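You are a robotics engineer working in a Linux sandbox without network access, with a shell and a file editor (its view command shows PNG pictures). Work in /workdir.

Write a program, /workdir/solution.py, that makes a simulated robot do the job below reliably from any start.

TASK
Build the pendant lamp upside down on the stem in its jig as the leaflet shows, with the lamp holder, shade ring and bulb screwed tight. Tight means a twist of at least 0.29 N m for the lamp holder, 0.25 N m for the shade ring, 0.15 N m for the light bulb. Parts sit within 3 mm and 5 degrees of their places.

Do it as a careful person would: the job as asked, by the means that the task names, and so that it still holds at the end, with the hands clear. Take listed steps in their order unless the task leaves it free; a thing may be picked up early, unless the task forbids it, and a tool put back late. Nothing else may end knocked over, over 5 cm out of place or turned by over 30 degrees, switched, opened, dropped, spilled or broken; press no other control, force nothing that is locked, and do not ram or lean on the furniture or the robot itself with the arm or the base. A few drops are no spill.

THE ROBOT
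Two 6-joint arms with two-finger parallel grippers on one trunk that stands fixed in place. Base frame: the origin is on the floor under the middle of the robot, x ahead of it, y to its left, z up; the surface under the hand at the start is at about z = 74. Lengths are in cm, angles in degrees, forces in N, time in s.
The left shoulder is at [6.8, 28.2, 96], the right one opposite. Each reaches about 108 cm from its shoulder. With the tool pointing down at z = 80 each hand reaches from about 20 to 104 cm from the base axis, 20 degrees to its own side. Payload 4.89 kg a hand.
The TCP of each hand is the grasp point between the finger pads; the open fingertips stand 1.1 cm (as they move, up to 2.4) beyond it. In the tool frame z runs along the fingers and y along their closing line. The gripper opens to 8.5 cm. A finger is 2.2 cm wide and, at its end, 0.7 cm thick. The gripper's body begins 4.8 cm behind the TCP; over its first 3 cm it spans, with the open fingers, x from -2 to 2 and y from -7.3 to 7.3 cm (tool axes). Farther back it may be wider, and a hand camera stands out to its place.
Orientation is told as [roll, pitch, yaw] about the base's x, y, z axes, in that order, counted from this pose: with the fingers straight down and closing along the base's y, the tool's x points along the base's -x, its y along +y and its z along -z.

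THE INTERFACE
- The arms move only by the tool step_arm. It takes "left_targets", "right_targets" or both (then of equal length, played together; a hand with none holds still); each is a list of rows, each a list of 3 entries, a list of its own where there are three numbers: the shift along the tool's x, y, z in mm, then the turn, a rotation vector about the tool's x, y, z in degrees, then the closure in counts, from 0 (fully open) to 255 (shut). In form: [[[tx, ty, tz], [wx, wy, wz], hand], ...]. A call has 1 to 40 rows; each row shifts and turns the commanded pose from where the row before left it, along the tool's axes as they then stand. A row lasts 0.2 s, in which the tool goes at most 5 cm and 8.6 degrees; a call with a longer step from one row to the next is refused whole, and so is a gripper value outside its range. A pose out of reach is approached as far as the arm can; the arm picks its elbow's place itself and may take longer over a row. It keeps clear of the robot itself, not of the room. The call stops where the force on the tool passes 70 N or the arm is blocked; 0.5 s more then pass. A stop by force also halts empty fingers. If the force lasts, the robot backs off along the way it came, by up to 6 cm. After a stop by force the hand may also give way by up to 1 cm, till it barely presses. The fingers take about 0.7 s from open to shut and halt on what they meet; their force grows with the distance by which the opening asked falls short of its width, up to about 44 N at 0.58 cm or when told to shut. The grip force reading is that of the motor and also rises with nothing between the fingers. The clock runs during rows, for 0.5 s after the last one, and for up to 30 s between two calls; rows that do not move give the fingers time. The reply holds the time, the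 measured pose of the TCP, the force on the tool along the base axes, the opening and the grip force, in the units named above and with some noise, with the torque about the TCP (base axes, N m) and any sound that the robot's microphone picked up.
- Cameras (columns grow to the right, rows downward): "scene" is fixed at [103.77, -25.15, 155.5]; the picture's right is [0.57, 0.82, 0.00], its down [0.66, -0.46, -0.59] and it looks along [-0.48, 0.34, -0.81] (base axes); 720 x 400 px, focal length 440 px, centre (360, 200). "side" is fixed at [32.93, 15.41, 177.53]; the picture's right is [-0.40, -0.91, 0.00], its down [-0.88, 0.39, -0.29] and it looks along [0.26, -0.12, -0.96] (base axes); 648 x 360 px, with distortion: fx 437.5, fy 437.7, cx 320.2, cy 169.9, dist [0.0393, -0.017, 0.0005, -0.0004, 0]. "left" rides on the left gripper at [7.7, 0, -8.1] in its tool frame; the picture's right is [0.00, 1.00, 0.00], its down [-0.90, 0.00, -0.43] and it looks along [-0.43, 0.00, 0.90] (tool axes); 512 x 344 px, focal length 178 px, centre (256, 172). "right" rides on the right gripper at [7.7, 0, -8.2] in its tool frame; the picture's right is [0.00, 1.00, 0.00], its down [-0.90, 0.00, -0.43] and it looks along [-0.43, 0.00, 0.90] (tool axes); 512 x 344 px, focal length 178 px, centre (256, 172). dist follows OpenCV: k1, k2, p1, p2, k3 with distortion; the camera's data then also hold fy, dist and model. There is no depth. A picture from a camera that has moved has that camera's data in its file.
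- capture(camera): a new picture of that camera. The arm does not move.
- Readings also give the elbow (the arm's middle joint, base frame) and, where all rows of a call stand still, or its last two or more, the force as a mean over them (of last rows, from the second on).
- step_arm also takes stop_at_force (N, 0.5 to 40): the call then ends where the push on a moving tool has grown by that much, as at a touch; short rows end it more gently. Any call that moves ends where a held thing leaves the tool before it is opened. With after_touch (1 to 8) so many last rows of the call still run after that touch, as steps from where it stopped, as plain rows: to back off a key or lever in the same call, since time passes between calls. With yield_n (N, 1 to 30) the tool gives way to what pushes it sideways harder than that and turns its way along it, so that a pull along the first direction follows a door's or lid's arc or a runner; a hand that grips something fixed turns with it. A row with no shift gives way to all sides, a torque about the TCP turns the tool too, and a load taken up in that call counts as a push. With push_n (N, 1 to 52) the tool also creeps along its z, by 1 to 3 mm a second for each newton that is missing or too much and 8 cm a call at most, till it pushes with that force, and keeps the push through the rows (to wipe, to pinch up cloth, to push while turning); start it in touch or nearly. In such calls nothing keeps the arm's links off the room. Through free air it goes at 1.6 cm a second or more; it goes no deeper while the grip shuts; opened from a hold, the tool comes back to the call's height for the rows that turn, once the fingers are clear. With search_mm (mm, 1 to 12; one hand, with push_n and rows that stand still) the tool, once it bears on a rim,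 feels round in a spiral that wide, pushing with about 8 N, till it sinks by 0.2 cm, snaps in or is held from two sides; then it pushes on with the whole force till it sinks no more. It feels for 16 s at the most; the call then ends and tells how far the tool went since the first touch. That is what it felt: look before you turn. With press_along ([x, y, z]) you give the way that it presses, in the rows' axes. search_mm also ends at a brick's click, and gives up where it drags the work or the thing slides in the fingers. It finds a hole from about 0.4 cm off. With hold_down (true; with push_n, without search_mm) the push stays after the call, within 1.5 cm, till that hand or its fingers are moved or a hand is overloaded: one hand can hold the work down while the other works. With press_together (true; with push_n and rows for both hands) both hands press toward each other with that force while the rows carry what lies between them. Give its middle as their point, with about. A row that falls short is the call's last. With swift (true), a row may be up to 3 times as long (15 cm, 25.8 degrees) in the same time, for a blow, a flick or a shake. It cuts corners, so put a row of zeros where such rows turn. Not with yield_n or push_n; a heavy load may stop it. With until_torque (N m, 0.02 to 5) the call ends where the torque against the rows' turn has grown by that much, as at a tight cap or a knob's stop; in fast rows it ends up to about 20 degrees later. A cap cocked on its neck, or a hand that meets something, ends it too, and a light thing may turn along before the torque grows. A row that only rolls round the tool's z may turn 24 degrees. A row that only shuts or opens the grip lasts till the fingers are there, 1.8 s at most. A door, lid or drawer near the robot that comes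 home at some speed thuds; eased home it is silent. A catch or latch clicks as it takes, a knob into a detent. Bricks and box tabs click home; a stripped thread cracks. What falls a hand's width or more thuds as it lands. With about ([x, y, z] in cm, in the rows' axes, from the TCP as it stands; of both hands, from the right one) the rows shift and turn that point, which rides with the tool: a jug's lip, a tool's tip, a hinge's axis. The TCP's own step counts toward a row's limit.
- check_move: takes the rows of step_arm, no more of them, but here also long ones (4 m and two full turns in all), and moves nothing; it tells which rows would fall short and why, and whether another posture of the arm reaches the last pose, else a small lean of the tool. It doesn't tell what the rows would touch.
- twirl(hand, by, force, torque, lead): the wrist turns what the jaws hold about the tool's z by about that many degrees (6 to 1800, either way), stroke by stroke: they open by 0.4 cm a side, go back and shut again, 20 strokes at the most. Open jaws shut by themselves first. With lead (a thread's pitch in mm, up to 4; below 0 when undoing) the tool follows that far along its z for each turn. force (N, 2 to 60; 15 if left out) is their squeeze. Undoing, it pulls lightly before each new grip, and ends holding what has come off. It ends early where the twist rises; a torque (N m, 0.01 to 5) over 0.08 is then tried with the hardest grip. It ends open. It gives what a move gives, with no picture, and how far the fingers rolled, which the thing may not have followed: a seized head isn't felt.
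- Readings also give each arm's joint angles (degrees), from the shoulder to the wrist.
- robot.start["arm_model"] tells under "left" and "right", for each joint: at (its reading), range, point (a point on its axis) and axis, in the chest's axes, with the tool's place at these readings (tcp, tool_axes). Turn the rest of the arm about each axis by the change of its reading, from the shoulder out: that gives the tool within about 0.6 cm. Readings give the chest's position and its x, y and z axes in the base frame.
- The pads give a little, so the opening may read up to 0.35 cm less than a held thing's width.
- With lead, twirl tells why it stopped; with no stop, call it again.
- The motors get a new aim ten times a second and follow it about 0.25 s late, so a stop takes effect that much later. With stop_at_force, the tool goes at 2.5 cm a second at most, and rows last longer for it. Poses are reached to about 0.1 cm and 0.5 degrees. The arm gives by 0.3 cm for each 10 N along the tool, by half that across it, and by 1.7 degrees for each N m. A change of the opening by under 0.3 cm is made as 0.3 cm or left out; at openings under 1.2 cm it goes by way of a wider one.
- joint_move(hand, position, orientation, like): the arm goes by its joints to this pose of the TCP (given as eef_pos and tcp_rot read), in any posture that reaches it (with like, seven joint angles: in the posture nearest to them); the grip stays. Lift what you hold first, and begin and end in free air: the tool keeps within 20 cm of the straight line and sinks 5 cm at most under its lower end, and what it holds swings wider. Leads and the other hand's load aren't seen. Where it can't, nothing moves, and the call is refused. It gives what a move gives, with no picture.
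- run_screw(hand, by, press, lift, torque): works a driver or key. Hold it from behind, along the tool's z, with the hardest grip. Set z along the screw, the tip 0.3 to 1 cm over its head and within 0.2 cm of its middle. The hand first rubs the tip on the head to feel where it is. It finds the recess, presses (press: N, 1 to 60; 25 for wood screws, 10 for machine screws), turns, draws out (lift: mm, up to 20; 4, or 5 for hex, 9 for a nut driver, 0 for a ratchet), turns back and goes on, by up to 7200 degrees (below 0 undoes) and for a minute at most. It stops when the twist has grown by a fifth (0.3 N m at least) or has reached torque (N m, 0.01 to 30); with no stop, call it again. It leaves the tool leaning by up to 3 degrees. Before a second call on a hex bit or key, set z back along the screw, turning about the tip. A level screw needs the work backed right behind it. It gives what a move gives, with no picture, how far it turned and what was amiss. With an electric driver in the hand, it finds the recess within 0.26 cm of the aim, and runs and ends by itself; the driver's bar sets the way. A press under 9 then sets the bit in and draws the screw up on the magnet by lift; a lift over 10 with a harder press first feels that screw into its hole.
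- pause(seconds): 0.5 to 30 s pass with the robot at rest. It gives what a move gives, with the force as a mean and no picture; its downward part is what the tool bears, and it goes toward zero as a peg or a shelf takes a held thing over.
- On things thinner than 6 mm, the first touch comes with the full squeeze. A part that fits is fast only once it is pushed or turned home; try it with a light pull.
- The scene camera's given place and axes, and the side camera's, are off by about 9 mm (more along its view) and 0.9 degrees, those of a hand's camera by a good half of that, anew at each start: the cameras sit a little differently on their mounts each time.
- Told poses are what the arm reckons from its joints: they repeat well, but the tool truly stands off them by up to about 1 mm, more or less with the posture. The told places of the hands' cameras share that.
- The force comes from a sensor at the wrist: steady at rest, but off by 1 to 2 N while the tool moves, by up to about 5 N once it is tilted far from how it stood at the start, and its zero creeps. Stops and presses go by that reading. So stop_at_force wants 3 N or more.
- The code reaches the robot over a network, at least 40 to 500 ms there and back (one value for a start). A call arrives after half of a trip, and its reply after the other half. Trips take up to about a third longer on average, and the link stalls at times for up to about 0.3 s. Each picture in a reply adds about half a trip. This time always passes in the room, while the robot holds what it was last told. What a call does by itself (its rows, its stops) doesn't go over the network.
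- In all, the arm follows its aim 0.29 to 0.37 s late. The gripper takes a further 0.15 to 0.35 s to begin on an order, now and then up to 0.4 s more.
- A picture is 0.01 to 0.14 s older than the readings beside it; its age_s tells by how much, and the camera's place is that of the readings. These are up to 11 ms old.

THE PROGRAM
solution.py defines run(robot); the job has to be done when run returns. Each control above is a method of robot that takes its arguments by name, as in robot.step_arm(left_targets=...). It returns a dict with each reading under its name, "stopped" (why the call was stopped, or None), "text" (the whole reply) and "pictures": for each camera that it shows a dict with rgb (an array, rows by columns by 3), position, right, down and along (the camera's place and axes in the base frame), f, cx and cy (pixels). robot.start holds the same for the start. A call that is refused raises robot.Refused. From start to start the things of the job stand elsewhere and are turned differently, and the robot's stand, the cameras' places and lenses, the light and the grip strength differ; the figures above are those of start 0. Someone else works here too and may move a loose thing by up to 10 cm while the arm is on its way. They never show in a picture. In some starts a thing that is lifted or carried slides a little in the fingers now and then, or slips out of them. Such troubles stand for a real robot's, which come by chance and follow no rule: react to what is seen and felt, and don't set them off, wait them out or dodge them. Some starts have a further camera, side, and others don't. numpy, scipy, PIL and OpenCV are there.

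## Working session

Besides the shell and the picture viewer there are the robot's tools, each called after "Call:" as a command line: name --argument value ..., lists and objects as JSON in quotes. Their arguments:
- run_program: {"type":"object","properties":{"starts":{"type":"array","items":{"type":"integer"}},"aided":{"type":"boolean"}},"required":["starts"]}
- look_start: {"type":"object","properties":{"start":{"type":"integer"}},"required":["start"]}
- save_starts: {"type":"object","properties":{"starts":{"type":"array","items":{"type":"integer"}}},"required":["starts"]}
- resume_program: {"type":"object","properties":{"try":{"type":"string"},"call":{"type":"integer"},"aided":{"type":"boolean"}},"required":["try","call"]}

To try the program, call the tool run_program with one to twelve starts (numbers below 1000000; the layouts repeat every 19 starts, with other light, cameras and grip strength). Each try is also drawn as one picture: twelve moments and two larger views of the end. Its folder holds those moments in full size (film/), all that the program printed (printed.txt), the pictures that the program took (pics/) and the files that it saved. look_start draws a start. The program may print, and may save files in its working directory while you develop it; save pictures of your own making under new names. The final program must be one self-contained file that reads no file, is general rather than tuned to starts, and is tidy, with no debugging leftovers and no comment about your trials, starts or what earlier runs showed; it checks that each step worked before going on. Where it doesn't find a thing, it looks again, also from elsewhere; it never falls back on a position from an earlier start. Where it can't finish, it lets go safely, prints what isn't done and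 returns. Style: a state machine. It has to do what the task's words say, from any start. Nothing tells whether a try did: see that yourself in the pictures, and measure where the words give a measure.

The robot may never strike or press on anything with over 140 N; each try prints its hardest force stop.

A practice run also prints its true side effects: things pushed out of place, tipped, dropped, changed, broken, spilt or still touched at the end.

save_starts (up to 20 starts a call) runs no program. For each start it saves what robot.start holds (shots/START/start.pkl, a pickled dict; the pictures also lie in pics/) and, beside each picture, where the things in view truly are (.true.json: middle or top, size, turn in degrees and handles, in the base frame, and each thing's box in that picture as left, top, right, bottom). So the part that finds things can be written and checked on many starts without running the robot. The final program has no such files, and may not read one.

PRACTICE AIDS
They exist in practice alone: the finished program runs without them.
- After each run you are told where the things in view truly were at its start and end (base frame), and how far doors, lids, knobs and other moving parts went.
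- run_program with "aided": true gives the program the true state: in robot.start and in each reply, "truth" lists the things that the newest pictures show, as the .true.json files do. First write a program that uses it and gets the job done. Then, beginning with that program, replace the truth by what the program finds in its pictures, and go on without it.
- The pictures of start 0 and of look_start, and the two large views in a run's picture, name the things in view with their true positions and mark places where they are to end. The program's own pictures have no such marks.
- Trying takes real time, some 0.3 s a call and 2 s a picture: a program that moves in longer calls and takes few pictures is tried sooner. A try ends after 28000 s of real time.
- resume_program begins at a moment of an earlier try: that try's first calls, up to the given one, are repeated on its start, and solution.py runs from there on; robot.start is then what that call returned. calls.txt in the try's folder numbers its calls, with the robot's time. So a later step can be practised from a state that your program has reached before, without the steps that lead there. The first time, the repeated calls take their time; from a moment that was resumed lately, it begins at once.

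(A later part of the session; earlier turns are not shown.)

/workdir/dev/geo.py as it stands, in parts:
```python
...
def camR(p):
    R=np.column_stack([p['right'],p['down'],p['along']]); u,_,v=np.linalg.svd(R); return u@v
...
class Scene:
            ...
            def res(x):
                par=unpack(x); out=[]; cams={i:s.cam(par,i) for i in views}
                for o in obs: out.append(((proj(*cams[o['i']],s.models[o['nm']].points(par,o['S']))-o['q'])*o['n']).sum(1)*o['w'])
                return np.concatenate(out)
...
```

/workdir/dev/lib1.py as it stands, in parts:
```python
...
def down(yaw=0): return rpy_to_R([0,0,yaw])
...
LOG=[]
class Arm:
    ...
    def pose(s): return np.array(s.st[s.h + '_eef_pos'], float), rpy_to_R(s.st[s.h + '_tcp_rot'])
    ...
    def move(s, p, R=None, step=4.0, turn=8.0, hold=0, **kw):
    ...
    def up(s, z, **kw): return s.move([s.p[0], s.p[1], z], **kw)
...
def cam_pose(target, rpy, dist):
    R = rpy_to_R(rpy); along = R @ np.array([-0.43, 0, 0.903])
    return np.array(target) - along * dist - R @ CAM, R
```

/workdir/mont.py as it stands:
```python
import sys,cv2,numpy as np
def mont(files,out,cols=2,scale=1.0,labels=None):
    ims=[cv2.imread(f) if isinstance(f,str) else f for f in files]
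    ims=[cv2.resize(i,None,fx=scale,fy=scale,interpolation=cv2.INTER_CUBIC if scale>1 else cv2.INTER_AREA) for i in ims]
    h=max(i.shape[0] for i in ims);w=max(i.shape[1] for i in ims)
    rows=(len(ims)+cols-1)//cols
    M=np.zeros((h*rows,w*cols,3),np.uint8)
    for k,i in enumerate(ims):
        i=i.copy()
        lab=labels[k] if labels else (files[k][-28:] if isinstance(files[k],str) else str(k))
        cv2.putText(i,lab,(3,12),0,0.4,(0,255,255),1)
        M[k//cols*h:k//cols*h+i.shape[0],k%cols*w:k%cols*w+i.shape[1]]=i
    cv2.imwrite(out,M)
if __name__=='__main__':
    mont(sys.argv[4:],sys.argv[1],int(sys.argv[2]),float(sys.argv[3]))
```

View /workdir/v/a.png

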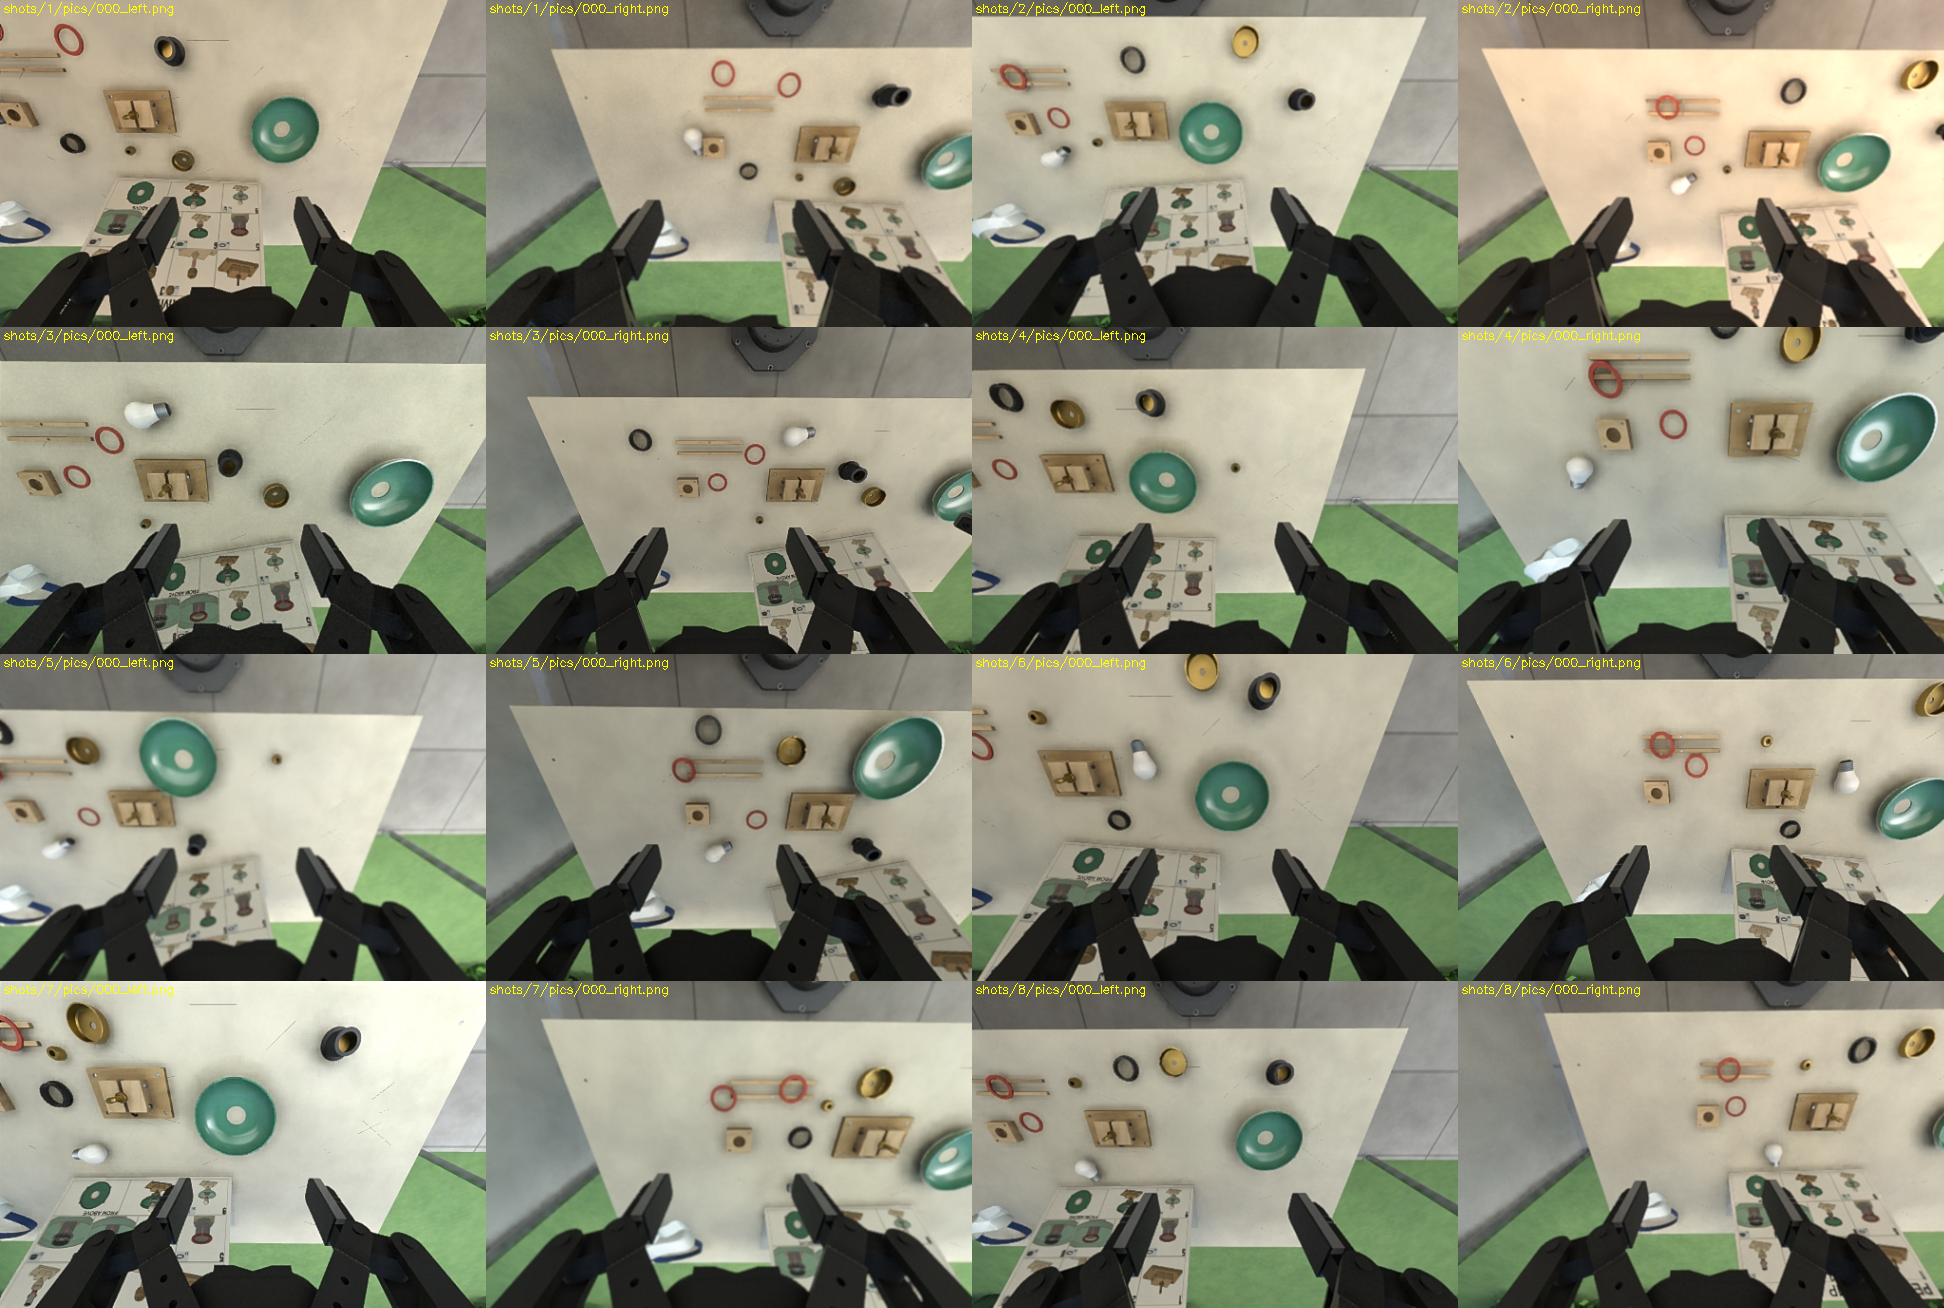

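```bash
cd /workdir && cat > dev/jigy.py <<'E'
import sys,json; sys.path[:0]=['dev','.']
from geo import *
out={}
for i in range(19):
    s=pickle.load(open(f'shots/{i}/start.pkl','rb')); res=[]
    for h in ('left','right'):
        p=s['pictures'][h]; sc=4
        X,Y=np.meshgrid(np.arange(50,75,1/sc),np.arange(-30,25,1/sc),indexing='ij')
        P=np.c_[X.ravel(),Y.ravel(),np.full(X.size,75.1)]; c=(P-p['position'])@camR(p)
        uv=(c[:,:2]/c[:,2:]*p['f']+[p['cx']-.5,p['cy']-.5]).reshape(*X.shape,2).astype(np.float32)
        im=cv2.remap(p['rgb'],uv[...,0],uv[...,1],cv2.INTER_LINEAR).astype(np.float32)+3
        ch=np.log(im[...,0]/im[...,2]); ch-=np.median(ch); w=((ch>.17)&(ch<.9)).astype(np.float32)
        r=cv2.blur(w,(60,40)); k=np.unravel_index(r.argmax(),r.shape); res.append((X[k],Y[k],round(float(r.max()),2)))
    tr={t['name']:t for t in json.load(open(f'shots/{i}/pics/000_scene.true.json'))['things']}
    b=max(res,key=lambda a:a[2]); print(i,np.round(res,2).tolist(),tr['pendant leaflet']['centre'],tr['pendant leaflet']['yaw'],tr['pendant leaflet']['size']); out[i]=(round(float(np.mean([r[1] for r in res])),1),tr['glass shade']['centre'][:2])
print(out)
E
python3 dev/jigy.py
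```

```text
0 [[62.5, 6.75, 0.94], [62.75, 5.25, 0.96]] [92.9, 7.9, 87.3] -86.0 [42.0, 19.3, 26.5]
1 [[62.5, -5.25, 0.97], [62.25, -4.5, 0.99]] [90.9, 3.6, 87.3] -93.0 [42.0, 19.3, 26.5]
2 [[62.0, 5.75, 0.98], [62.25, 4.75, 0.99]] [91.0, 13.5, 87.3] -85.0 [42.0, 19.3, 26.5]
3 [[62.0, -4.75, 0.98], [62.5, -5.25, 0.98]] [92.9, 5.7, 87.3] -77.0 [42.0, 19.3, 26.5]
4 [[62.5, -0.25, 0.99], [61.5, -0.75, 0.97]] [91.9, 13.2, 87.3] -92.0 [42.0, 19.3, 26.5]Traceback (most recent call last):
  File "/workdir/dev/jigy.py", line 15, in <module>
    b=max(res,key=lambda a:a[2]); print(i,np.round(res,2).tolist(),tr['pendant leaflet']['centre'],tr['pendant leaflet']['yaw'],tr['pendant leaflet']['size']); out[i]=(round(float(np.mean([r[1] for r in res])),1),tr['glass shade']['centre'][:2])
                                                                   ~~^^^^^^^^^^^^^^^^^^^
KeyError: 'pendant leaflet'
```

```bash
cd /workdir && sed -i "s|tr={t\['name'\]:t for t in json.load(open(f'shots/{i}/pics/000_scene.true.json'))\['things'\]}|tr={t['name']:t for c in ('scene','left','right') for t in json.load(open(f'shots/{i}/pics/000_{c}.true.json'))['things']}|" dev/jigy.py && python3 dev/jigy.py
```

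```text
0 [[62.5, 6.75, 0.94], [62.75, 5.25, 0.96]] [92.9, 7.9, 87.3] -86.0 [42.0, 19.3, 26.5]
1 [[62.5, -5.25, 0.97], [62.25, -4.5, 0.99]] [90.9, 3.6, 87.3] -93.0 [42.0, 19.3, 26.5]
2 [[62.0, 5.75, 0.98], [62.25, 4.75, 0.99]] [91.0, 13.5, 87.3] -85.0 [42.0, 19.3, 26.5]
3 [[62.0, -4.75, 0.98], [62.5, -5.25, 0.98]] [92.9, 5.7, 87.3] -77.0 [42.0, 19.3, 26.5]
4 [[62.5, -0.25, 0.99], [61.5, -0.75, 0.97]] [91.9, 13.2, 87.3] -92.0 [42.0, 19.3, 26.5]Traceback (most recent call last):
  File "/workdir/dev/jigy.py", line 15, in <module>
    b=max(res,key=lambda a:a[2]); print(i,np.round(res,2).tolist(),tr['pendant leaflet']['centre'],tr['pendant leaflet']['yaw'],tr['pendant leaflet']['size']); out[i]=(round(float(np.mean([r[1] for r in res])),1),tr['glass shade']['centre'][:2])
                                                                   ~~^^^^^^^^^^^^^^^^^^^
KeyError: 'pendant leaflet'
```

```bash
cd /workdir && python3 -c "
import json
for i in range(19):
    tr={}
    for c in ('scene','left','right'):
        for t in json.load(open(f'shots/{i}/pics/000_{c}.true.json'))['things']: tr[(t['name'],tuple(t['centre']))]=t
    print(i,[(n[:14],c,t['yaw']) for (n,c),t in tr.items() if 'leaf' in n or n.split()[-1] not in ('spacer','cup','washer','shade','holder','ring','bulb')], len(tr))
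"; sed -i "s|print(i,np.round(res,2).tolist().*\['size'\]);|print(i,np.round(res,2).tolist());|" dev/jigy.py;  python3 dev/jigy.py
```

```text
0 [('pendant leafle', (92.9, 7.9, 87.3), -86.0)] 9
1 [('pendant leafle', (90.9, 3.6, 87.3), -93.0)] 9
2 [('pendant leafle', (91.0, 13.5, 87.3), -85.0)] 9
3 [('pendant leafle', (92.9, 5.7, 87.3), -77.0)] 9
4 [('pendant leafle', (91.9, 13.2, 87.3), -92.0)] 9
5 [] 8
6 [('pendant leafle', (91.4, 9.4, 87.3), -96.0)] 9
7 [('pendant leafle', (92.6, -6.1, 87.3), -89.0)] 9
8 [] 8
9 [('pendant leafle', (88.1, 0.0, 87.3), -91.0)] 9
10 [('safety goggles', (97.1, -53.9, 77.7), -65.0)] 9
11 [] 8
12 [('pendant leafle', (92.5, 11.3, 87.3), -82.0)] 9
13 [('pendant leafle', (92.2, -5.3, 87.3), -93.0)] 9
14 [('pendant leafle', (90.5, -17.8, 87.3), -84.0)] 9
15 [('pendant leafle', (92.0, -16.7, 87.3), -103.0), ('safety goggles', (97.1, -53.9, 77.7), -65.0)] 10
16 [('pendant leafle', (90.3, -9.7, 87.3), -91.0)] 9
17 [] 8
18 [('pendant leafle', (86.8, 12.1, 87.3), -83.0)] 9
0 [[62.5, 6.75, 0.94], [62.75, 5.25, 0.96]]
1 [[62.5, -5.25, 0.97], [62.25, -4.5, 0.99]]
2 [[62.0, 5.75, 0.98], [62.25, 4.75, 0.99]]
3 [[62.0, -4.75, 0.98], [62.5, -5.25, 0.98]]
4 [[62.5, -0.25, 0.99], [61.5, -0.75, 0.97]]
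5 [[61.5, -6.0, 0.99], [61.5, -6.75, 0.97]]
6 [[62.25, 0.25, 0.98], [61.5, 0.25, 0.97]]
7 [[62.5, -3.25, 0.94], [62.0, -5.75, 0.98]]
8 [[63.0, -14.25, 0.99], [62.25, -15.25, 0.96]]
9 [[62.0, 4.25, 0.98], [62.0, 6.0, 0.96]]
10 [[62.0, -4.25, 0.99], [62.25, -5.25, 0.97]]
11 [[62.25, -5.25, 0.96], [62.75, -4.5, 0.98]]
12 [[61.25, 0.25, 0.96], [62.75, -0.25, 0.97]]
13 [[62.25, -9.25, 0.97], [61.25, -10.5, 0.98]]
14 [[62.0, -4.75, 0.97], [62.0, -6.0, 0.94]]
15 [[61.0, -4.25, 0.98], [62.75, -4.75, 0.94]]
16 [[62.25, 0.0, 0.99], [62.25, 0.25, 0.99]]
17 [[61.75, -4.0, 0.95], [61.75, -4.5, 0.98]]
18 [[62.5, 1.5, 0.96], [62.5, -0.25, 0.95]]
{0: (6.0, [68.4, 25.4]), 1: (-4.9, [66.3, 29.8]), 2: (5.2, [64.8, 24.1]), 3: (-5.0, [64.1, 42.6]), 4: (-0.5, [63.9, 21.8]), 5: (-6.4, [49.5, 7.0]), 6: (0.2, [66.8, 33.5]), 7: (-4.5, [66.6, 16.1]), 8: (-14.8, [64.7, 23.4]), 9: (5.1, [59.3, 42.7]), 10: (-4.8, [63.2, 32.9]), 11: (-4.9, [70.3, 22.2]), 12: (0.0, [61.9, 40.1]), 13: (-9.9, [61.5, 11.7]), 14: (-5.4, [57.5, 27.0]), 15: (-4.5, [68.6, 18.3]), 16: (0.1, [58.4, 20.4]), 17: (-4.2, [65.9, 20.1]), 18: (0.6, [52.1, 39.9])}
```

```bash
cd /workdir && df -h . | tail -1 && cat dev/lib1.py > solution.py && cat >> solution.py <<'E'
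JY={0: (5.0, [68.4, 25.4]), 1: (-4.9, [66.3, 29.8]), 2: (5.2, [64.8, 24.1]), 3: (-5.0, [64.1, 42.6]), 4: (-0.5, [63.9, 21.8]), 5: (-5.4, [49.5, 7.0]), 6: (0.2, [66.8, 33.5]), 7: (-4.5, [66.6, 16.1]), 8: (-14.8, [64.7, 23.4]), 9: (5.1, [59.3, 42.7]), 10: (-4.8, [63.2, 32.9]), 11: (-4.9, [70.3, 22.2]), 12: (0.0, [61.9, 40.1]), 13: (-9.9, [61.5, 11.7]), 14: (-5.4, [57.5, 27.0]), 15: (-4.5, [68.6, 18.3]), 16: (0.1, [58.4, 20.4]), 17: (-4.2, [65.9, 20.1]), 18: (0.6, [52.1, 39.9])}
def run(robot):
    T={}; rng=np.random.default_rng(int(abs(robot.start['pictures']['left']['rgb'].sum())))
    def note(r):
        for t in r.get('truth',[]): T[(t['name'],tuple(np.round(t['centre'][:2])))]=t
    note(robot.start)
    def cap(a,tag):
        r=robot.capture(camera=a.h); note(r)
        LOG.append(dict(tag=tag,hand=a.h,pic=r['pictures'][a.h],pose=a.pose(),gap=a.gap,q=a.st[a.h+'_joint angles']))
    A={h:Arm(robot,h) for h in ('left','right')}
    park=lambda a:(a.up(max(a.p[2],102)),a.move([52,42 if a.h=='left' else -44,108],down(0),hold=1))
    park(A['right'])
    for h,ys in (('left',(10,35)),('right',(-15,-38))):
        for y in ys: A[h].move([62,y,108],down(0),hold=2); cap(A[h],'survey')
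        park(A[h])
    sh=[t for t in T.values() if t['name']=='glass shade'][0]['centre'][:2]
    jy=min(JY.values(),key=lambda v:np.linalg.norm(np.subtract(v[1],sh)))[0]
    for h in A:
        a=A[h]
        for rpy,d in (([0,0,0],21),([0,-22,-75],23),([0,12,-75],20),([0,15,0],21),([0,12,75],20),([0,-22,75],23)):
            p,R=cam_pose([62,jy,76.5],rpy,d); a.move(p,R,hold=2); cap(a,'jig')
        a.up(92)
        for t in sorted(T.values(),key=lambda t:t['centre'][1]):
            c=t['centre']
            if 'leaflet' in t['name'] or 'goggles' in t['name'] or (c[1]>0)!=(h=='left'): continue
            a.move([c[0],c[1],89 if 'shade'==t['name'][-5:] else 85.5],down(rng.uniform(-80,80)),hold=2); cap(a,t['name'])
        park(a)
    pickle.dump(dict(log=LOG,truth=list(T.values())),open('data.pkl','wb'))
E
```

```text
/dev/vda        252G  1.6G   80G   2% /
```

Call:
run_program --starts '[19,20,21,22,23,24,25,26,27,28,29,30]' --aided true

```text
start 19: the program ran to its end; ended at 122 s after 60 calls; force stops 0; side effects: none; picture: runs/014_start19/film.png
truly, at the start (base frame, cm): brass spacer middle [71.5, -2.9, 74.9], turned -50.0 degrees; brass cup middle [48.0, 8.7, 75.0], turned -126.0 degrees; fibre washer middle [44.9, -5.4, 74.2], turned -90.0 degrees; fibre washer middle [62.2, -17.1, 74.2], turned -97.0 degrees; glass shade middle [68.4, 25.4, 75.8], turned 113.0 degrees; lamp holder middle [48.7, 22.6, 77.0], turned -176.0 degrees; shade ring middle [72.9, -20.0, 74.7], turned 126.0 degrees; light bulb middle [52.3, -7.3, 75.9], turned 115.0 degrees; pendant leaflet middle [92.9, 7.9, 87.3], turned -86.0 degrees
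truly, at the end (base frame, cm): brass spacer middle [71.5, -2.9, 74.9], turned -50.0 degrees; brass cup middle [48.0, 8.7, 75.0], turned -126.0 degrees; fibre washer middle [44.9, -5.4, 74.2], turned -90.0 degrees; fibre washer middle [62.2, -17.1, 74.2], turned -97.0 degrees; glass shade middle [68.4, 25.4, 75.8], turned 113.0 degrees; lamp holder middle [48.7, 22.6, 77.0], turned -176.0 degrees; shade ring middle [72.9, -20.0, 74.7], turned 126.0 degrees; light bulb middle [52.3, -7.3, 75.9], turned 115.0 degrees

start 20: the program ran to its end; ended at 88 s after 60 calls; force stops 0; side effects: none; picture: runs/014_start20/film.png
truly, at the start (base frame, cm): brass spacer middle [71.9, -10.5, 74.9], turned 73.0 degrees; brass cup middle [74.8, 3.3, 75.0], turned -166.0 degrees; fibre washer middle [47.4, -16.8, 74.2], turned -80.0 degrees; fibre washer middle [45.0, -32.3, 74.2], turned -90.0 degrees; glass shade middle [66.3, 29.8, 75.8], turned -8.0 degrees; lamp holder middle [49.7, 5.1, 77.0], turned -96.0 degrees; shade ring middle [70.1, -25.3, 74.7], turned 131.0 degrees; light bulb middle [60.8, -39.8, 75.9], turned 54.0 degrees; pendant leaflet middle [90.9, 3.6, 87.3], turned -93.0 degrees
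truly, at the end (base frame, cm): brass spacer middle [71.9, -10.5, 74.9], turned 73.0 degrees; brass cup middle [74.8, 3.3, 75.0], turned -166.0 degrees; fibre washer middle [47.4, -16.8, 74.2], turned -80.0 degrees; fibre washer middle [45.0, -32.3, 74.2], turned -90.0 degrees; glass shade middle [66.3, 29.8, 75.8], turned -8.0 degrees; lamp holder middle [49.7, 5.1, 77.0], turned -96.0 degrees; shade ring middle [70.1, -25.3, 74.7], turned 131.0 degrees; light bulb middle [60.8, -39.8, 75.9], turned 54.0 degrees

start 21: the program ran to its end; ended at 98 s after 60 calls; force stops 0; side effects: none; picture: runs/014_start21/film.png
truly, at the start (base frame, cm): brass spacer middle [67.5, -7.2, 74.9], turned 71.0 degrees; brass cup middle [44.7, 31.7, 75.0], turned 86.0 degrees; fibre washer middle [61.1, -16.0, 74.2], turned -91.0 degrees; fibre washer middle [51.5, -22.1, 75.0], turned -96.0 degrees; glass shade middle [64.8, 24.1, 75.8], turned 163.0 degrees; lamp holder middle [56.4, 45.3, 77.0], turned 152.0 degrees; shade ring middle [48.0, 6.3, 74.7], turned -86.0 degrees; light bulb middle [71.2, -19.0, 75.9], turned 120.0 degrees; pendant leaflet middle [91.0, 13.5, 87.3], turned -85.0 degrees
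truly, at the end (base frame, cm): brass spacer middle [67.5, -7.2, 74.9], turned 71.0 degrees; brass cup middle [44.7, 31.7, 75.0], turned 86.0 degrees; fibre washer middle [61.1, -16.0, 74.2], turned -91.0 degrees; fibre washer middle [51.5, -22.1, 75.0], turned -96.0 degrees; glass shade middle [64.8, 24.1, 75.8], turned 163.0 degrees; lamp holder middle [56.4, 45.3, 77.0], turned 152.0 degrees; shade ring middle [48.0, 6.3, 74.7], turned -86.0 degrees; light bulb middle [71.2, -19.0, 75.9], turned 120.0 degrees

start 22: the program ran to its end; ended at 106 s after 60 calls; force stops 0; side effects: none; picture: runs/014_start22/film.png
truly, at the start (base frame, cm): brass spacer middle [73.6, -14.0, 74.9], turned -161.0 degrees; brass cup middle [65.3, 18.2, 75.0], turned -28.0 degrees; fibre washer middle [53.2, -16.7, 74.2], turned -109.0 degrees; fibre washer middle [61.3, -26.8, 74.2], turned -85.0 degrees; glass shade middle [64.1, 42.6, 75.8], turned -163.0 degrees; lamp holder middle [57.0, 8.0, 77.0], turned 73.0 degrees; shade ring middle [49.7, -45.8, 74.7], turned -1.0 degrees; light bulb middle [48.1, -6.7, 75.9], turned 165.0 degrees
truly, at the end (base frame, cm): brass spacer middle [73.6, -14.0, 74.9], turned -161.0 degrees; brass cup middle [65.3, 18.2, 75.0], turned -28.0 degrees; fibre washer middle [53.2, -16.7, 74.2], turned -109.0 degrees; fibre washer middle [61.3, -26.8, 74.2], turned -85.0 degrees; glass shade middle [64.1, 42.6, 75.8], turned -163.0 degrees; lamp holder middle [57.0, 8.0, 77.0], turned 73.0 degrees; shade ring middle [49.7, -45.8, 74.7], turned -1.0 degrees; light bulb middle [48.1, -6.7, 75.9], turned 165.0 degrees

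start 23: the program ran to its end; ended at 88 s after 60 calls; force stops 0; side effects: none; picture: runs/014_start23/film.png
truly, at the start (base frame, cm): brass spacer middle [60.5, 39.5, 74.9], turned 101.0 degrees; brass cup middle [48.2, 2.8, 75.0], turned -19.0 degrees; fibre washer middle [60.8, -18.6, 74.2], turned -102.0 degrees; fibre washer middle [53.5, -29.7, 74.9], turned -94.0 degrees; glass shade middle [63.9, 21.8, 75.8], turned 59.0 degrees; lamp holder middle [46.3, 21.7, 77.0], turned 22.0 degrees; shade ring middle [45.0, -9.2, 74.7], turned 44.0 degrees; light bulb middle [70.2, -38.9, 75.9], turned 29.0 degrees
truly, at the end (base frame, cm): brass spacer middle [60.5, 39.5, 74.9], turned 101.0 degrees; brass cup middle [48.2, 2.8, 75.0], turned -19.0 degrees; fibre washer middle [60.8, -18.6, 74.2], turned -102.0 degrees; fibre washer middle [53.5, -29.7, 74.9], turned -94.0 degrees; glass shade middle [63.9, 21.8, 75.8], turned 59.0 degrees; lamp holder middle [46.3, 21.7, 77.0], turned 22.0 degrees; shade ring middle [45.0, -9.2, 74.7], turned 44.0 degrees; light bulb middle [70.2, -38.9, 75.9], turned 29.0 degrees

start 24: the program ran to its end; ended at 102 s after 60 calls; force stops 0; side effects: none; picture: runs/014_start24/film.png
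truly, at the start (base frame, cm): brass spacer middle [49.2, 28.7, 74.9], turned -162.0 degrees; brass cup middle [47.8, -14.5, 75.0], turned -114.0 degrees; fibre washer middle [64.4, -20.2, 74.2], turned -103.0 degrees; fibre washer middle [52.0, -37.5, 74.8], turned -85.0 degrees; glass shade middle [49.5, 7.0, 75.8], turned -49.0 degrees; lamp holder middle [71.2, 8.3, 77.0], turned 99.0 degrees; shade ring middle [44.0, -31.7, 74.7], turned -20.0 degrees; light bulb middle [72.9, -30.0, 75.9], turned 52.0 degrees; pendant leaflet middle [92.2, 7.5, 87.3], turned -75.0 degrees
truly, at the end (base frame, cm): brass spacer middle [49.2, 28.7, 74.9], turned -162.0 degrees; brass cup middle [47.8, -14.5, 75.0], turned -114.0 degrees; fibre washer middle [64.4, -20.2, 74.2], turned -103.0 degrees; fibre washer middle [52.0, -37.5, 74.8], turned -85.0 degrees; glass shade middle [49.5, 7.0, 75.8], turned -49.0 degrees; lamp holder middle [71.2, 8.3, 77.0], turned 99.0 degrees; shade ring middle [44.0, -31.7, 74.7], turned -20.0 degrees; light bulb middle [72.9, -30.0, 75.9], turned 52.0 degrees

start 25: the program ran to its end; ended at 93 s after 60 calls; force stops 0; side effects: none; picture: runs/014_start25/film.png
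truly, at the start (base frame, cm): brass spacer middle [51.1, -4.9, 74.9], turned -65.0 degrees; brass cup middle [43.7, 27.3, 75.0], turned 66.0 degrees; fibre washer middle [56.4, -20.3, 74.2], turned -87.0 degrees; fibre washer middle [51.8, -27.7, 75.0], turned -88.0 degrees; glass shade middle [66.8, 33.5, 75.8], turned -70.0 degrees; lamp holder middle [47.1, 38.1, 77.0], turned 157.0 degrees; shade ring middle [73.5, 5.5, 74.7], turned -113.0 degrees; light bulb middle [58.7, 14.4, 75.9], turned -164.0 degrees
truly, at the end (base frame, cm): brass spacer middle [51.1, -4.9, 74.9], turned -65.0 degrees; brass cup middle [43.7, 27.3, 75.0], turned 66.0 degrees; fibre washer middle [56.4, -20.3, 74.2], turned -87.0 degrees; fibre washer middle [51.8, -27.7, 75.0], turned -88.0 degrees; glass shade middle [66.8, 33.5, 75.8], turned -70.0 degrees; lamp holder middle [47.1, 38.1, 77.0], turned 157.0 degrees; shade ring middle [73.5, 5.5, 74.7], turned -113.0 degrees; light bulb middle [58.7, 14.4, 75.9], turned -164.0 degrees

start 26: the program ran to its end; ended at 93 s after 60 calls; force stops 0; side effects: none; picture: runs/014_start26/film.png
truly, at the start (base frame, cm): brass spacer middle [54.6, -16.9, 74.9], turned -111.0 degrees; brass cup middle [50.2, -9.0, 75.0], turned -146.0 degrees; fibre washer middle [51.4, -24.6, 75.0], turned -91.0 degrees; fibre washer middle [53.3, -38.5, 74.7], turned -66.0 degrees; glass shade middle [66.6, 16.2, 75.8], turned -144.0 degrees; lamp holder middle [53.4, 33.8, 77.0], turned 103.0 degrees; shade ring middle [62.1, -21.0, 74.7], turned 74.0 degrees; light bulb middle [75.4, -18.4, 75.9], turned -20.0 degrees
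truly, at the end (base frame, cm): brass spacer middle [54.6, -16.9, 74.9], turned -111.0 degrees; brass cup middle [50.2, -9.0, 75.0], turned -146.0 degrees; fibre washer middle [51.4, -24.6, 75.0], turned -91.0 degrees; fibre washer middle [53.3, -38.5, 74.7], turned -66.0 degrees; glass shade middle [66.6, 16.2, 75.8], turned -144.0 degrees; lamp holder middle [53.4, 33.8, 77.0], turned 103.0 degrees; shade ring middle [62.1, -21.0, 74.7], turned 74.0 degrees; light bulb middle [75.4, -18.4, 75.9], turned -20.0 degrees

start 27: the program ran to its end; ended at 87 s after 60 calls; force stops 0; side effects: none; picture: runs/014_start27/film.png
truly, at the start (base frame, cm): brass spacer middle [50.5, -22.3, 74.9], turned 126.0 degrees; brass cup middle [46.4, 0.9, 75.0], turned -135.0 degrees; fibre washer middle [60.3, -37.7, 74.2], turned -72.0 degrees; fibre washer middle [51.5, -40.2, 75.0], turned -86.0 degrees; glass shade middle [64.7, 23.4, 75.8], turned 152.0 degrees; lamp holder middle [48.4, 23.6, 77.0], turned -5.0 degrees; shade ring middle [47.6, -10.1, 74.7], turned 105.0 degrees; light bulb middle [74.1, -25.9, 75.9], turned 21.0 degrees
truly, at the end (base frame, cm): brass spacer middle [50.5, -22.3, 74.9], turned 126.0 degrees; brass cup middle [46.4, 0.9, 75.0], turned -135.0 degrees; fibre washer middle [60.3, -37.7, 74.2], turned -72.0 degrees; fibre washer middle [51.5, -40.2, 75.0], turned -86.0 degrees; glass shade middle [64.7, 23.4, 75.8], turned 152.0 degrees; lamp holder middle [48.4, 23.6, 77.0], turned -5.0 degrees; shade ring middle [47.6, -10.1, 74.7], turned 105.0 degrees; light bulb middle [74.1, -25.9, 75.9], turned 21.0 degrees

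start 28: the program ran to its end; ended at 90 s after 60 calls; force stops 0; side effects: none; picture: runs/014_start28/film.png
truly, at the start (base frame, cm): brass spacer middle [61.2, 24.6, 74.9], turned -145.0 degrees; brass cup middle [50.7, 14.3, 75.0], turned -5.0 degrees; fibre washer middle [49.3, -6.8, 74.2], turned -58.0 degrees; fibre washer middle [52.0, -25.9, 74.9], turned -83.0 degrees; glass shade middle [59.3, 42.7, 75.8], turned 28.0 degrees; lamp holder middle [72.9, 4.4, 77.0], turned 171.0 degrees; shade ring middle [42.9, -21.2, 74.7], turned -148.0 degrees; light bulb middle [78.2, -29.0, 75.9], turned -3.0 degrees
truly, at the end (base frame, cm): brass spacer middle [61.2, 24.6, 74.9], turned -145.0 degrees; brass cup middle [50.7, 14.3, 75.0], turned -5.0 degrees; fibre washer middle [49.3, -6.8, 74.2], turned -58.0 degrees; fibre washer middle [52.0, -25.9, 74.9], turned -83.0 degrees; glass shade middle [59.3, 42.7, 75.8], turned 28.0 degrees; lamp holder middle [72.9, 4.4, 77.0], turned 171.0 degrees; shade ring middle [42.9, -21.2, 74.7], turned -148.0 degrees; light bulb middle [78.2, -29.0, 75.9], turned -3.0 degrees

start 29: the program ran to its end; ended at 97 s after 60 calls; force stops 0; side effects: none; picture: runs/014_start29/film.png
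truly, at the start (base frame, cm): brass spacer middle [63.1, 17.6, 74.9], turned 171.0 degrees; brass cup middle [50.2, 1.9, 75.0], turned -83.0 degrees; fibre washer middle [45.1, -16.4, 74.2], turned -96.0 degrees; fibre washer middle [54.9, -32.0, 74.7], turned -91.0 degrees; glass shade middle [63.2, 32.9, 75.8], turned -4.0 degrees; lamp holder middle [77.3, -5.0, 77.0], turned 162.0 degrees; shade ring middle [62.2, -23.1, 74.7], turned 135.0 degrees; light bulb middle [74.8, -25.7, 75.9], turned 39.0 degrees
truly, at the end (base frame, cm): brass spacer middle [63.1, 17.6, 74.9], turned 171.0 degrees; brass cup middle [50.2, 1.9, 75.0], turned -83.0 degrees; fibre washer middle [45.1, -16.4, 74.2], turned -96.0 degrees; fibre washer middle [54.9, -32.0, 74.7], turned -91.0 degrees; glass shade middle [63.2, 32.9, 75.8], turned -4.0 degrees; lamp holder middle [77.3, -5.0, 77.0], turned 162.0 degrees; shade ring middle [62.2, -23.1, 74.7], turned 135.0 degrees; light bulb middle [74.8, -25.7, 75.9], turned 39.0 degrees

start 30: the program ran to its end; ended at 96 s after 60 calls; force stops 0; side effects: none; picture: runs/014_start30/film.png
truly, at the start (base frame, cm): brass spacer middle [68.9, 8.5, 74.9], turned -116.0 degrees; brass cup middle [47.0, 5.8, 75.0], turned 159.0 degrees; fibre washer middle [63.6, -24.9, 74.2], turned -114.0 degrees; fibre washer middle [49.5, -34.2, 75.0], turned -92.0 degrees; glass shade middle [70.3, 22.2, 75.8], turned -112.0 degrees; lamp holder middle [48.7, 25.4, 77.0], turned 48.0 degrees; shade ring middle [73.8, -9.9, 74.7], turned -149.0 degrees; light bulb middle [42.1, -20.5, 75.9], turned 179.0 degrees; pendant leaflet middle [93.9, 1.2, 87.3], turned -89.0 degrees
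truly, at the end (base frame, cm): brass spacer middle [68.9, 8.5, 74.9], turned -116.0 degrees; brass cup middle [47.0, 5.8, 75.0], turned 159.0 degrees; fibre washer middle [63.6, -24.9, 74.2], turned -114.0 degrees; fibre washer middle [49.5, -34.2, 75.0], turned -92.0 degrees; glass shade middle [70.3, 22.2, 75.8], turned -112.0 degrees; lamp holder middle [48.7, 25.4, 77.0], turned 48.0 degrees; shade ring middle [73.8, -9.9, 74.7], turned -149.0 degrees; light bulb middle [42.1, -20.5, 75.9], turned 179.0 degrees
```

Call:
run_program --starts '[31,32,33,34,35,36,37]' --aided true

```text
start 31: the program ran to its end; ended at 103 s after 60 calls; force stops 0; side effects: none; picture: runs/015_start31/film.png
truly, at the start (base frame, cm): brass spacer middle [58.1, 19.6, 74.9], turned -133.0 degrees; brass cup middle [51.6, -6.3, 75.0], turned 44.0 degrees; fibre washer middle [51.5, -19.0, 75.0], turned -90.0 degrees; fibre washer middle [52.0, -27.1, 75.0], turned -88.0 degrees; glass shade middle [61.9, 40.1, 75.8], turned -104.0 degrees; lamp holder middle [50.4, 18.0, 77.0], turned 63.0 degrees; shade ring middle [43.8, -23.7, 74.7], turned 170.0 degrees; light bulb middle [63.2, -20.7, 75.9], turned 55.0 degrees
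truly, at the end (base frame, cm): brass spacer middle [58.1, 19.6, 74.9], turned -133.0 degrees; brass cup middle [51.6, -6.3, 75.0], turned 44.0 degrees; fibre washer middle [51.5, -19.0, 75.0], turned -90.0 degrees; fibre washer middle [52.0, -27.1, 75.0], turned -88.0 degrees; glass shade middle [61.9, 40.1, 75.8], turned -104.0 degrees; lamp holder middle [50.4, 18.0, 77.0], turned 63.0 degrees; shade ring middle [43.8, -23.7, 74.7], turned 170.0 degrees; light bulb middle [63.2, -20.7, 75.9], turned 55.0 degrees

start 32: the program ran to its end; ended at 104 s after 60 calls; force stops 0; side effects: none; picture: runs/015_start32/film.png
truly, at the start (base frame, cm): brass spacer middle [46.2, -1.4, 74.9], turned 9.0 degrees; brass cup middle [46.2, 29.9, 75.0], turned 89.0 degrees; fibre washer middle [63.1, -28.0, 74.2], turned -89.0 degrees; fibre washer middle [49.6, -41.9, 74.7], turned -84.0 degrees; glass shade middle [61.5, 11.7, 75.8], turned -140.0 degrees; lamp holder middle [65.1, 28.4, 77.0], turned -118.0 degrees; shade ring middle [74.4, -24.8, 74.7], turned -125.0 degrees; light bulb middle [76.1, -11.1, 75.9], turned 4.0 degrees; safety goggles middle [97.1, -58.9, 77.7], turned -65.0 degrees
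truly, at the end (base frame, cm): brass spacer middle [46.2, -1.4, 74.9], turned 9.0 degrees; brass cup middle [46.2, 29.9, 75.0], turned 89.0 degrees; fibre washer middle [63.1, -28.0, 74.2], turned -89.0 degrees; fibre washer middle [49.6, -41.9, 74.7], turned -84.0 degrees; glass shade middle [61.5, 11.7, 75.8], turned -140.0 degrees; lamp holder middle [65.1, 28.4, 77.0], turned -118.0 degrees; shade ring middle [74.4, -24.8, 74.7], turned -125.0 degrees; light bulb middle [76.1, -11.1, 75.9], turned 4.0 degrees

start 33: the program ran to its end; ended at 90 s after 60 calls; force stops 0; side effects: none; picture: runs/015_start33/film.png
truly, at the start (base frame, cm): brass spacer middle [71.1, -13.4, 74.9], turned 108.0 degrees; brass cup middle [45.4, 8.9, 75.0], turned 124.0 degrees; fibre washer middle [44.8, -20.3, 74.2], turned -90.0 degrees; fibre washer middle [46.6, -31.8, 74.2], turned -87.0 degrees; glass shade middle [57.5, 27.0, 75.8], turned -44.0 degrees; lamp holder middle [60.1, 7.3, 77.0], turned -81.0 degrees; shade ring middle [46.0, -6.8, 74.7], turned 9.0 degrees; light bulb middle [62.6, -15.1, 75.9], turned -19.0 degrees; pendant leaflet middle [90.5, -17.8, 87.3], turned -84.0 degrees
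truly, at the end (base frame, cm): brass spacer middle [71.1, -13.4, 74.9], turned 108.0 degrees; brass cup middle [45.4, 8.9, 75.0], turned 124.0 degrees; fibre washer middle [44.8, -20.3, 74.2], turned -90.0 degrees; fibre washer middle [46.6, -31.8, 74.2], turned -87.0 degrees; glass shade middle [57.5, 27.0, 75.8], turned -44.0 degrees; lamp holder middle [60.1, 7.3, 77.0], turned -81.0 degrees; shade ring middle [46.0, -6.8, 74.7], turned 9.0 degrees; light bulb middle [62.6, -15.1, 75.9], turned -19.0 degrees

start 34: the program ran to its end; ended at 100 s after 60 calls; force stops 0; side effects: none; picture: runs/015_start34/film.png
truly, at the start (base frame, cm): brass spacer middle [62.7, 34.7, 74.9], turned 63.0 degrees; brass cup middle [47.8, 2.0, 75.0], turned -152.0 degrees; fibre washer middle [57.2, -20.7, 74.2], turned -107.0 degrees; fibre washer middle [51.6, -32.6, 75.0], turned -81.0 degrees; glass shade middle [68.6, 18.3, 75.8], turned -72.0 degrees; lamp holder middle [49.4, 25.0, 77.0], turned -83.0 degrees; shade ring middle [49.6, -42.1, 74.7], turned 75.0 degrees; light bulb middle [64.4, -23.0, 75.9], turned 157.0 degrees; pendant leaflet middle [92.0, -16.7, 87.3], turned -103.0 degrees
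truly, at the end (base frame, cm): brass spacer middle [62.7, 34.7, 74.9], turned 63.0 degrees; brass cup middle [47.8, 2.0, 75.0], turned -152.0 degrees; fibre washer middle [57.2, -20.7, 74.2], turned -107.0 degrees; fibre washer middle [51.6, -32.6, 75.0], turned -81.0 degrees; glass shade middle [68.6, 18.3, 75.8], turned -72.0 degrees; lamp holder middle [49.4, 25.0, 77.0], turned -83.0 degrees; shade ring middle [49.6, -42.1, 74.7], turned 75.0 degrees; light bulb middle [64.4, -23.0, 75.9], turned 157.0 degrees

start 35: the program ran to its end; ended at 92 s after 60 calls; force stops 0; side effects: none; picture: runs/015_start35/film.png
truly, at the start (base frame, cm): brass spacer middle [42.6, 30.8, 74.9], turned -160.0 degrees; brass cup middle [50.8, -2.0, 75.0], turned 125.0 degrees; fibre washer middle [62.1, -22.0, 74.2], turned -97.0 degrees; fibre washer middle [54.6, -33.5, 74.7], turned -95.0 degrees; glass shade middle [58.4, 20.4, 75.8], turned -174.0 degrees; lamp holder middle [73.2, 11.7, 77.0], turned -172.0 degrees; shade ring middle [75.2, -29.4, 74.7], turned -70.0 degrees; light bulb middle [72.8, -15.6, 75.9], turned 44.0 degrees; pendant leaflet middle [90.3, -9.7, 87.3], turned -91.0 degrees
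truly, at the end (base frame, cm): brass spacer middle [42.6, 30.8, 74.9], turned -160.0 degrees; brass cup middle [50.8, -2.0, 75.0], turned 125.0 degrees; fibre washer middle [62.1, -22.0, 74.2], turned -97.0 degrees; fibre washer middle [54.6, -33.5, 74.7], turned -95.0 degrees; glass shade middle [58.4, 20.4, 75.8], turned -174.0 degrees; lamp holder middle [73.2, 11.7, 77.0], turned -172.0 degrees; shade ring middle [75.2, -29.4, 74.7], turned -70.0 degrees; light bulb middle [72.8, -15.6, 75.9], turned 44.0 degrees

start 36: the program ran to its end; ended at 101 s after 60 calls; force stops 0; side effects: none; picture: runs/015_start36/film.png
truly, at the start (base frame, cm): brass spacer middle [47.9, 4.1, 74.9], turned 113.0 degrees; brass cup middle [49.7, -14.3, 75.0], turned 49.0 degrees; fibre washer middle [63.7, -18.7, 74.2], turned -102.0 degrees; fibre washer middle [51.1, -34.7, 75.0], turned -89.0 degrees; glass shade middle [65.9, 20.1, 75.8], turned -163.0 degrees; lamp holder middle [47.5, 30.0, 77.0], turned -121.0 degrees; shade ring middle [74.9, -10.3, 74.7], turned 87.0 degrees; light bulb middle [71.0, -28.9, 75.9], turned 81.0 degrees; pendant leaflet middle [92.5, -13.4, 87.3], turned -99.0 degrees
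truly, at the end (base frame, cm): brass spacer middle [47.9, 4.1, 74.9], turned 113.0 degrees; brass cup middle [49.7, -14.3, 75.0], turned 49.0 degrees; fibre washer middle [63.7, -18.7, 74.2], turned -102.0 degrees; fibre washer middle [51.1, -34.7, 75.0], turned -89.0 degrees; glass shade middle [65.9, 20.1, 75.8], turned -163.0 degrees; lamp holder middle [47.5, 30.0, 77.0], turned -121.0 degrees; shade ring middle [74.9, -10.3, 74.7], turned 87.0 degrees; light bulb middle [71.0, -28.9, 75.9], turned 81.0 degrees

start 37: the program ran to its end; ended at 101 s after 60 calls; force stops 0; side effects: none; picture: runs/015_start37/film.png
truly, at the start (base frame, cm): brass spacer middle [59.7, 18.2, 74.9], turned -35.0 degrees; brass cup middle [48.6, -8.9, 75.0], turned 126.0 degrees; fibre washer middle [51.4, -20.0, 75.0], turned -94.0 degrees; fibre washer middle [50.9, -29.0, 75.0], turned -91.0 degrees; glass shade middle [52.1, 39.9, 75.8], turned -48.0 degrees; lamp holder middle [65.7, 11.5, 77.0], turned -94.0 degrees; shade ring middle [51.0, 13.7, 74.7], turned -122.0 degrees; light bulb middle [66.0, -16.4, 75.9], turned 24.0 degrees
truly, at the end (base frame, cm): brass spacer middle [59.7, 18.2, 74.9], turned -35.0 degrees; brass cup middle [48.6, -8.9, 75.0], turned 126.0 degrees; fibre washer middle [51.4, -20.0, 75.0], turned -94.0 degrees; fibre washer middle [50.9, -29.0, 75.0], turned -91.0 degrees; glass shade middle [52.1, 39.9, 75.8], turned -48.0 degrees; lamp holder middle [65.7, 11.5, 77.0], turned -94.0 degrees; shade ring middle [51.0, 13.7, 74.7], turned -122.0 degrees; light bulb middle [66.0, -16.4, 75.9], turned 24.0 degrees
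```

```bash
cd /workdir && ls runs | tail -8 && cp solution.py dev/collect.py && python3 -c "
import pickle,sys
from mont import mont
d=pickle.load(open('runs/014_start21/data.pkl','rb')); L=d['log']
mont([l['pic']['rgb'][...,::-1].copy() for l in L],'v/a.png',5,0.78,[str(i)+l['hand'][0]+' '+l['tag'] for i,l in enumerate(L)])
"
```

```text
014_start30
015_start31
015_start32
015_start33
015_start34
015_start35
015_start36
015_start37
```

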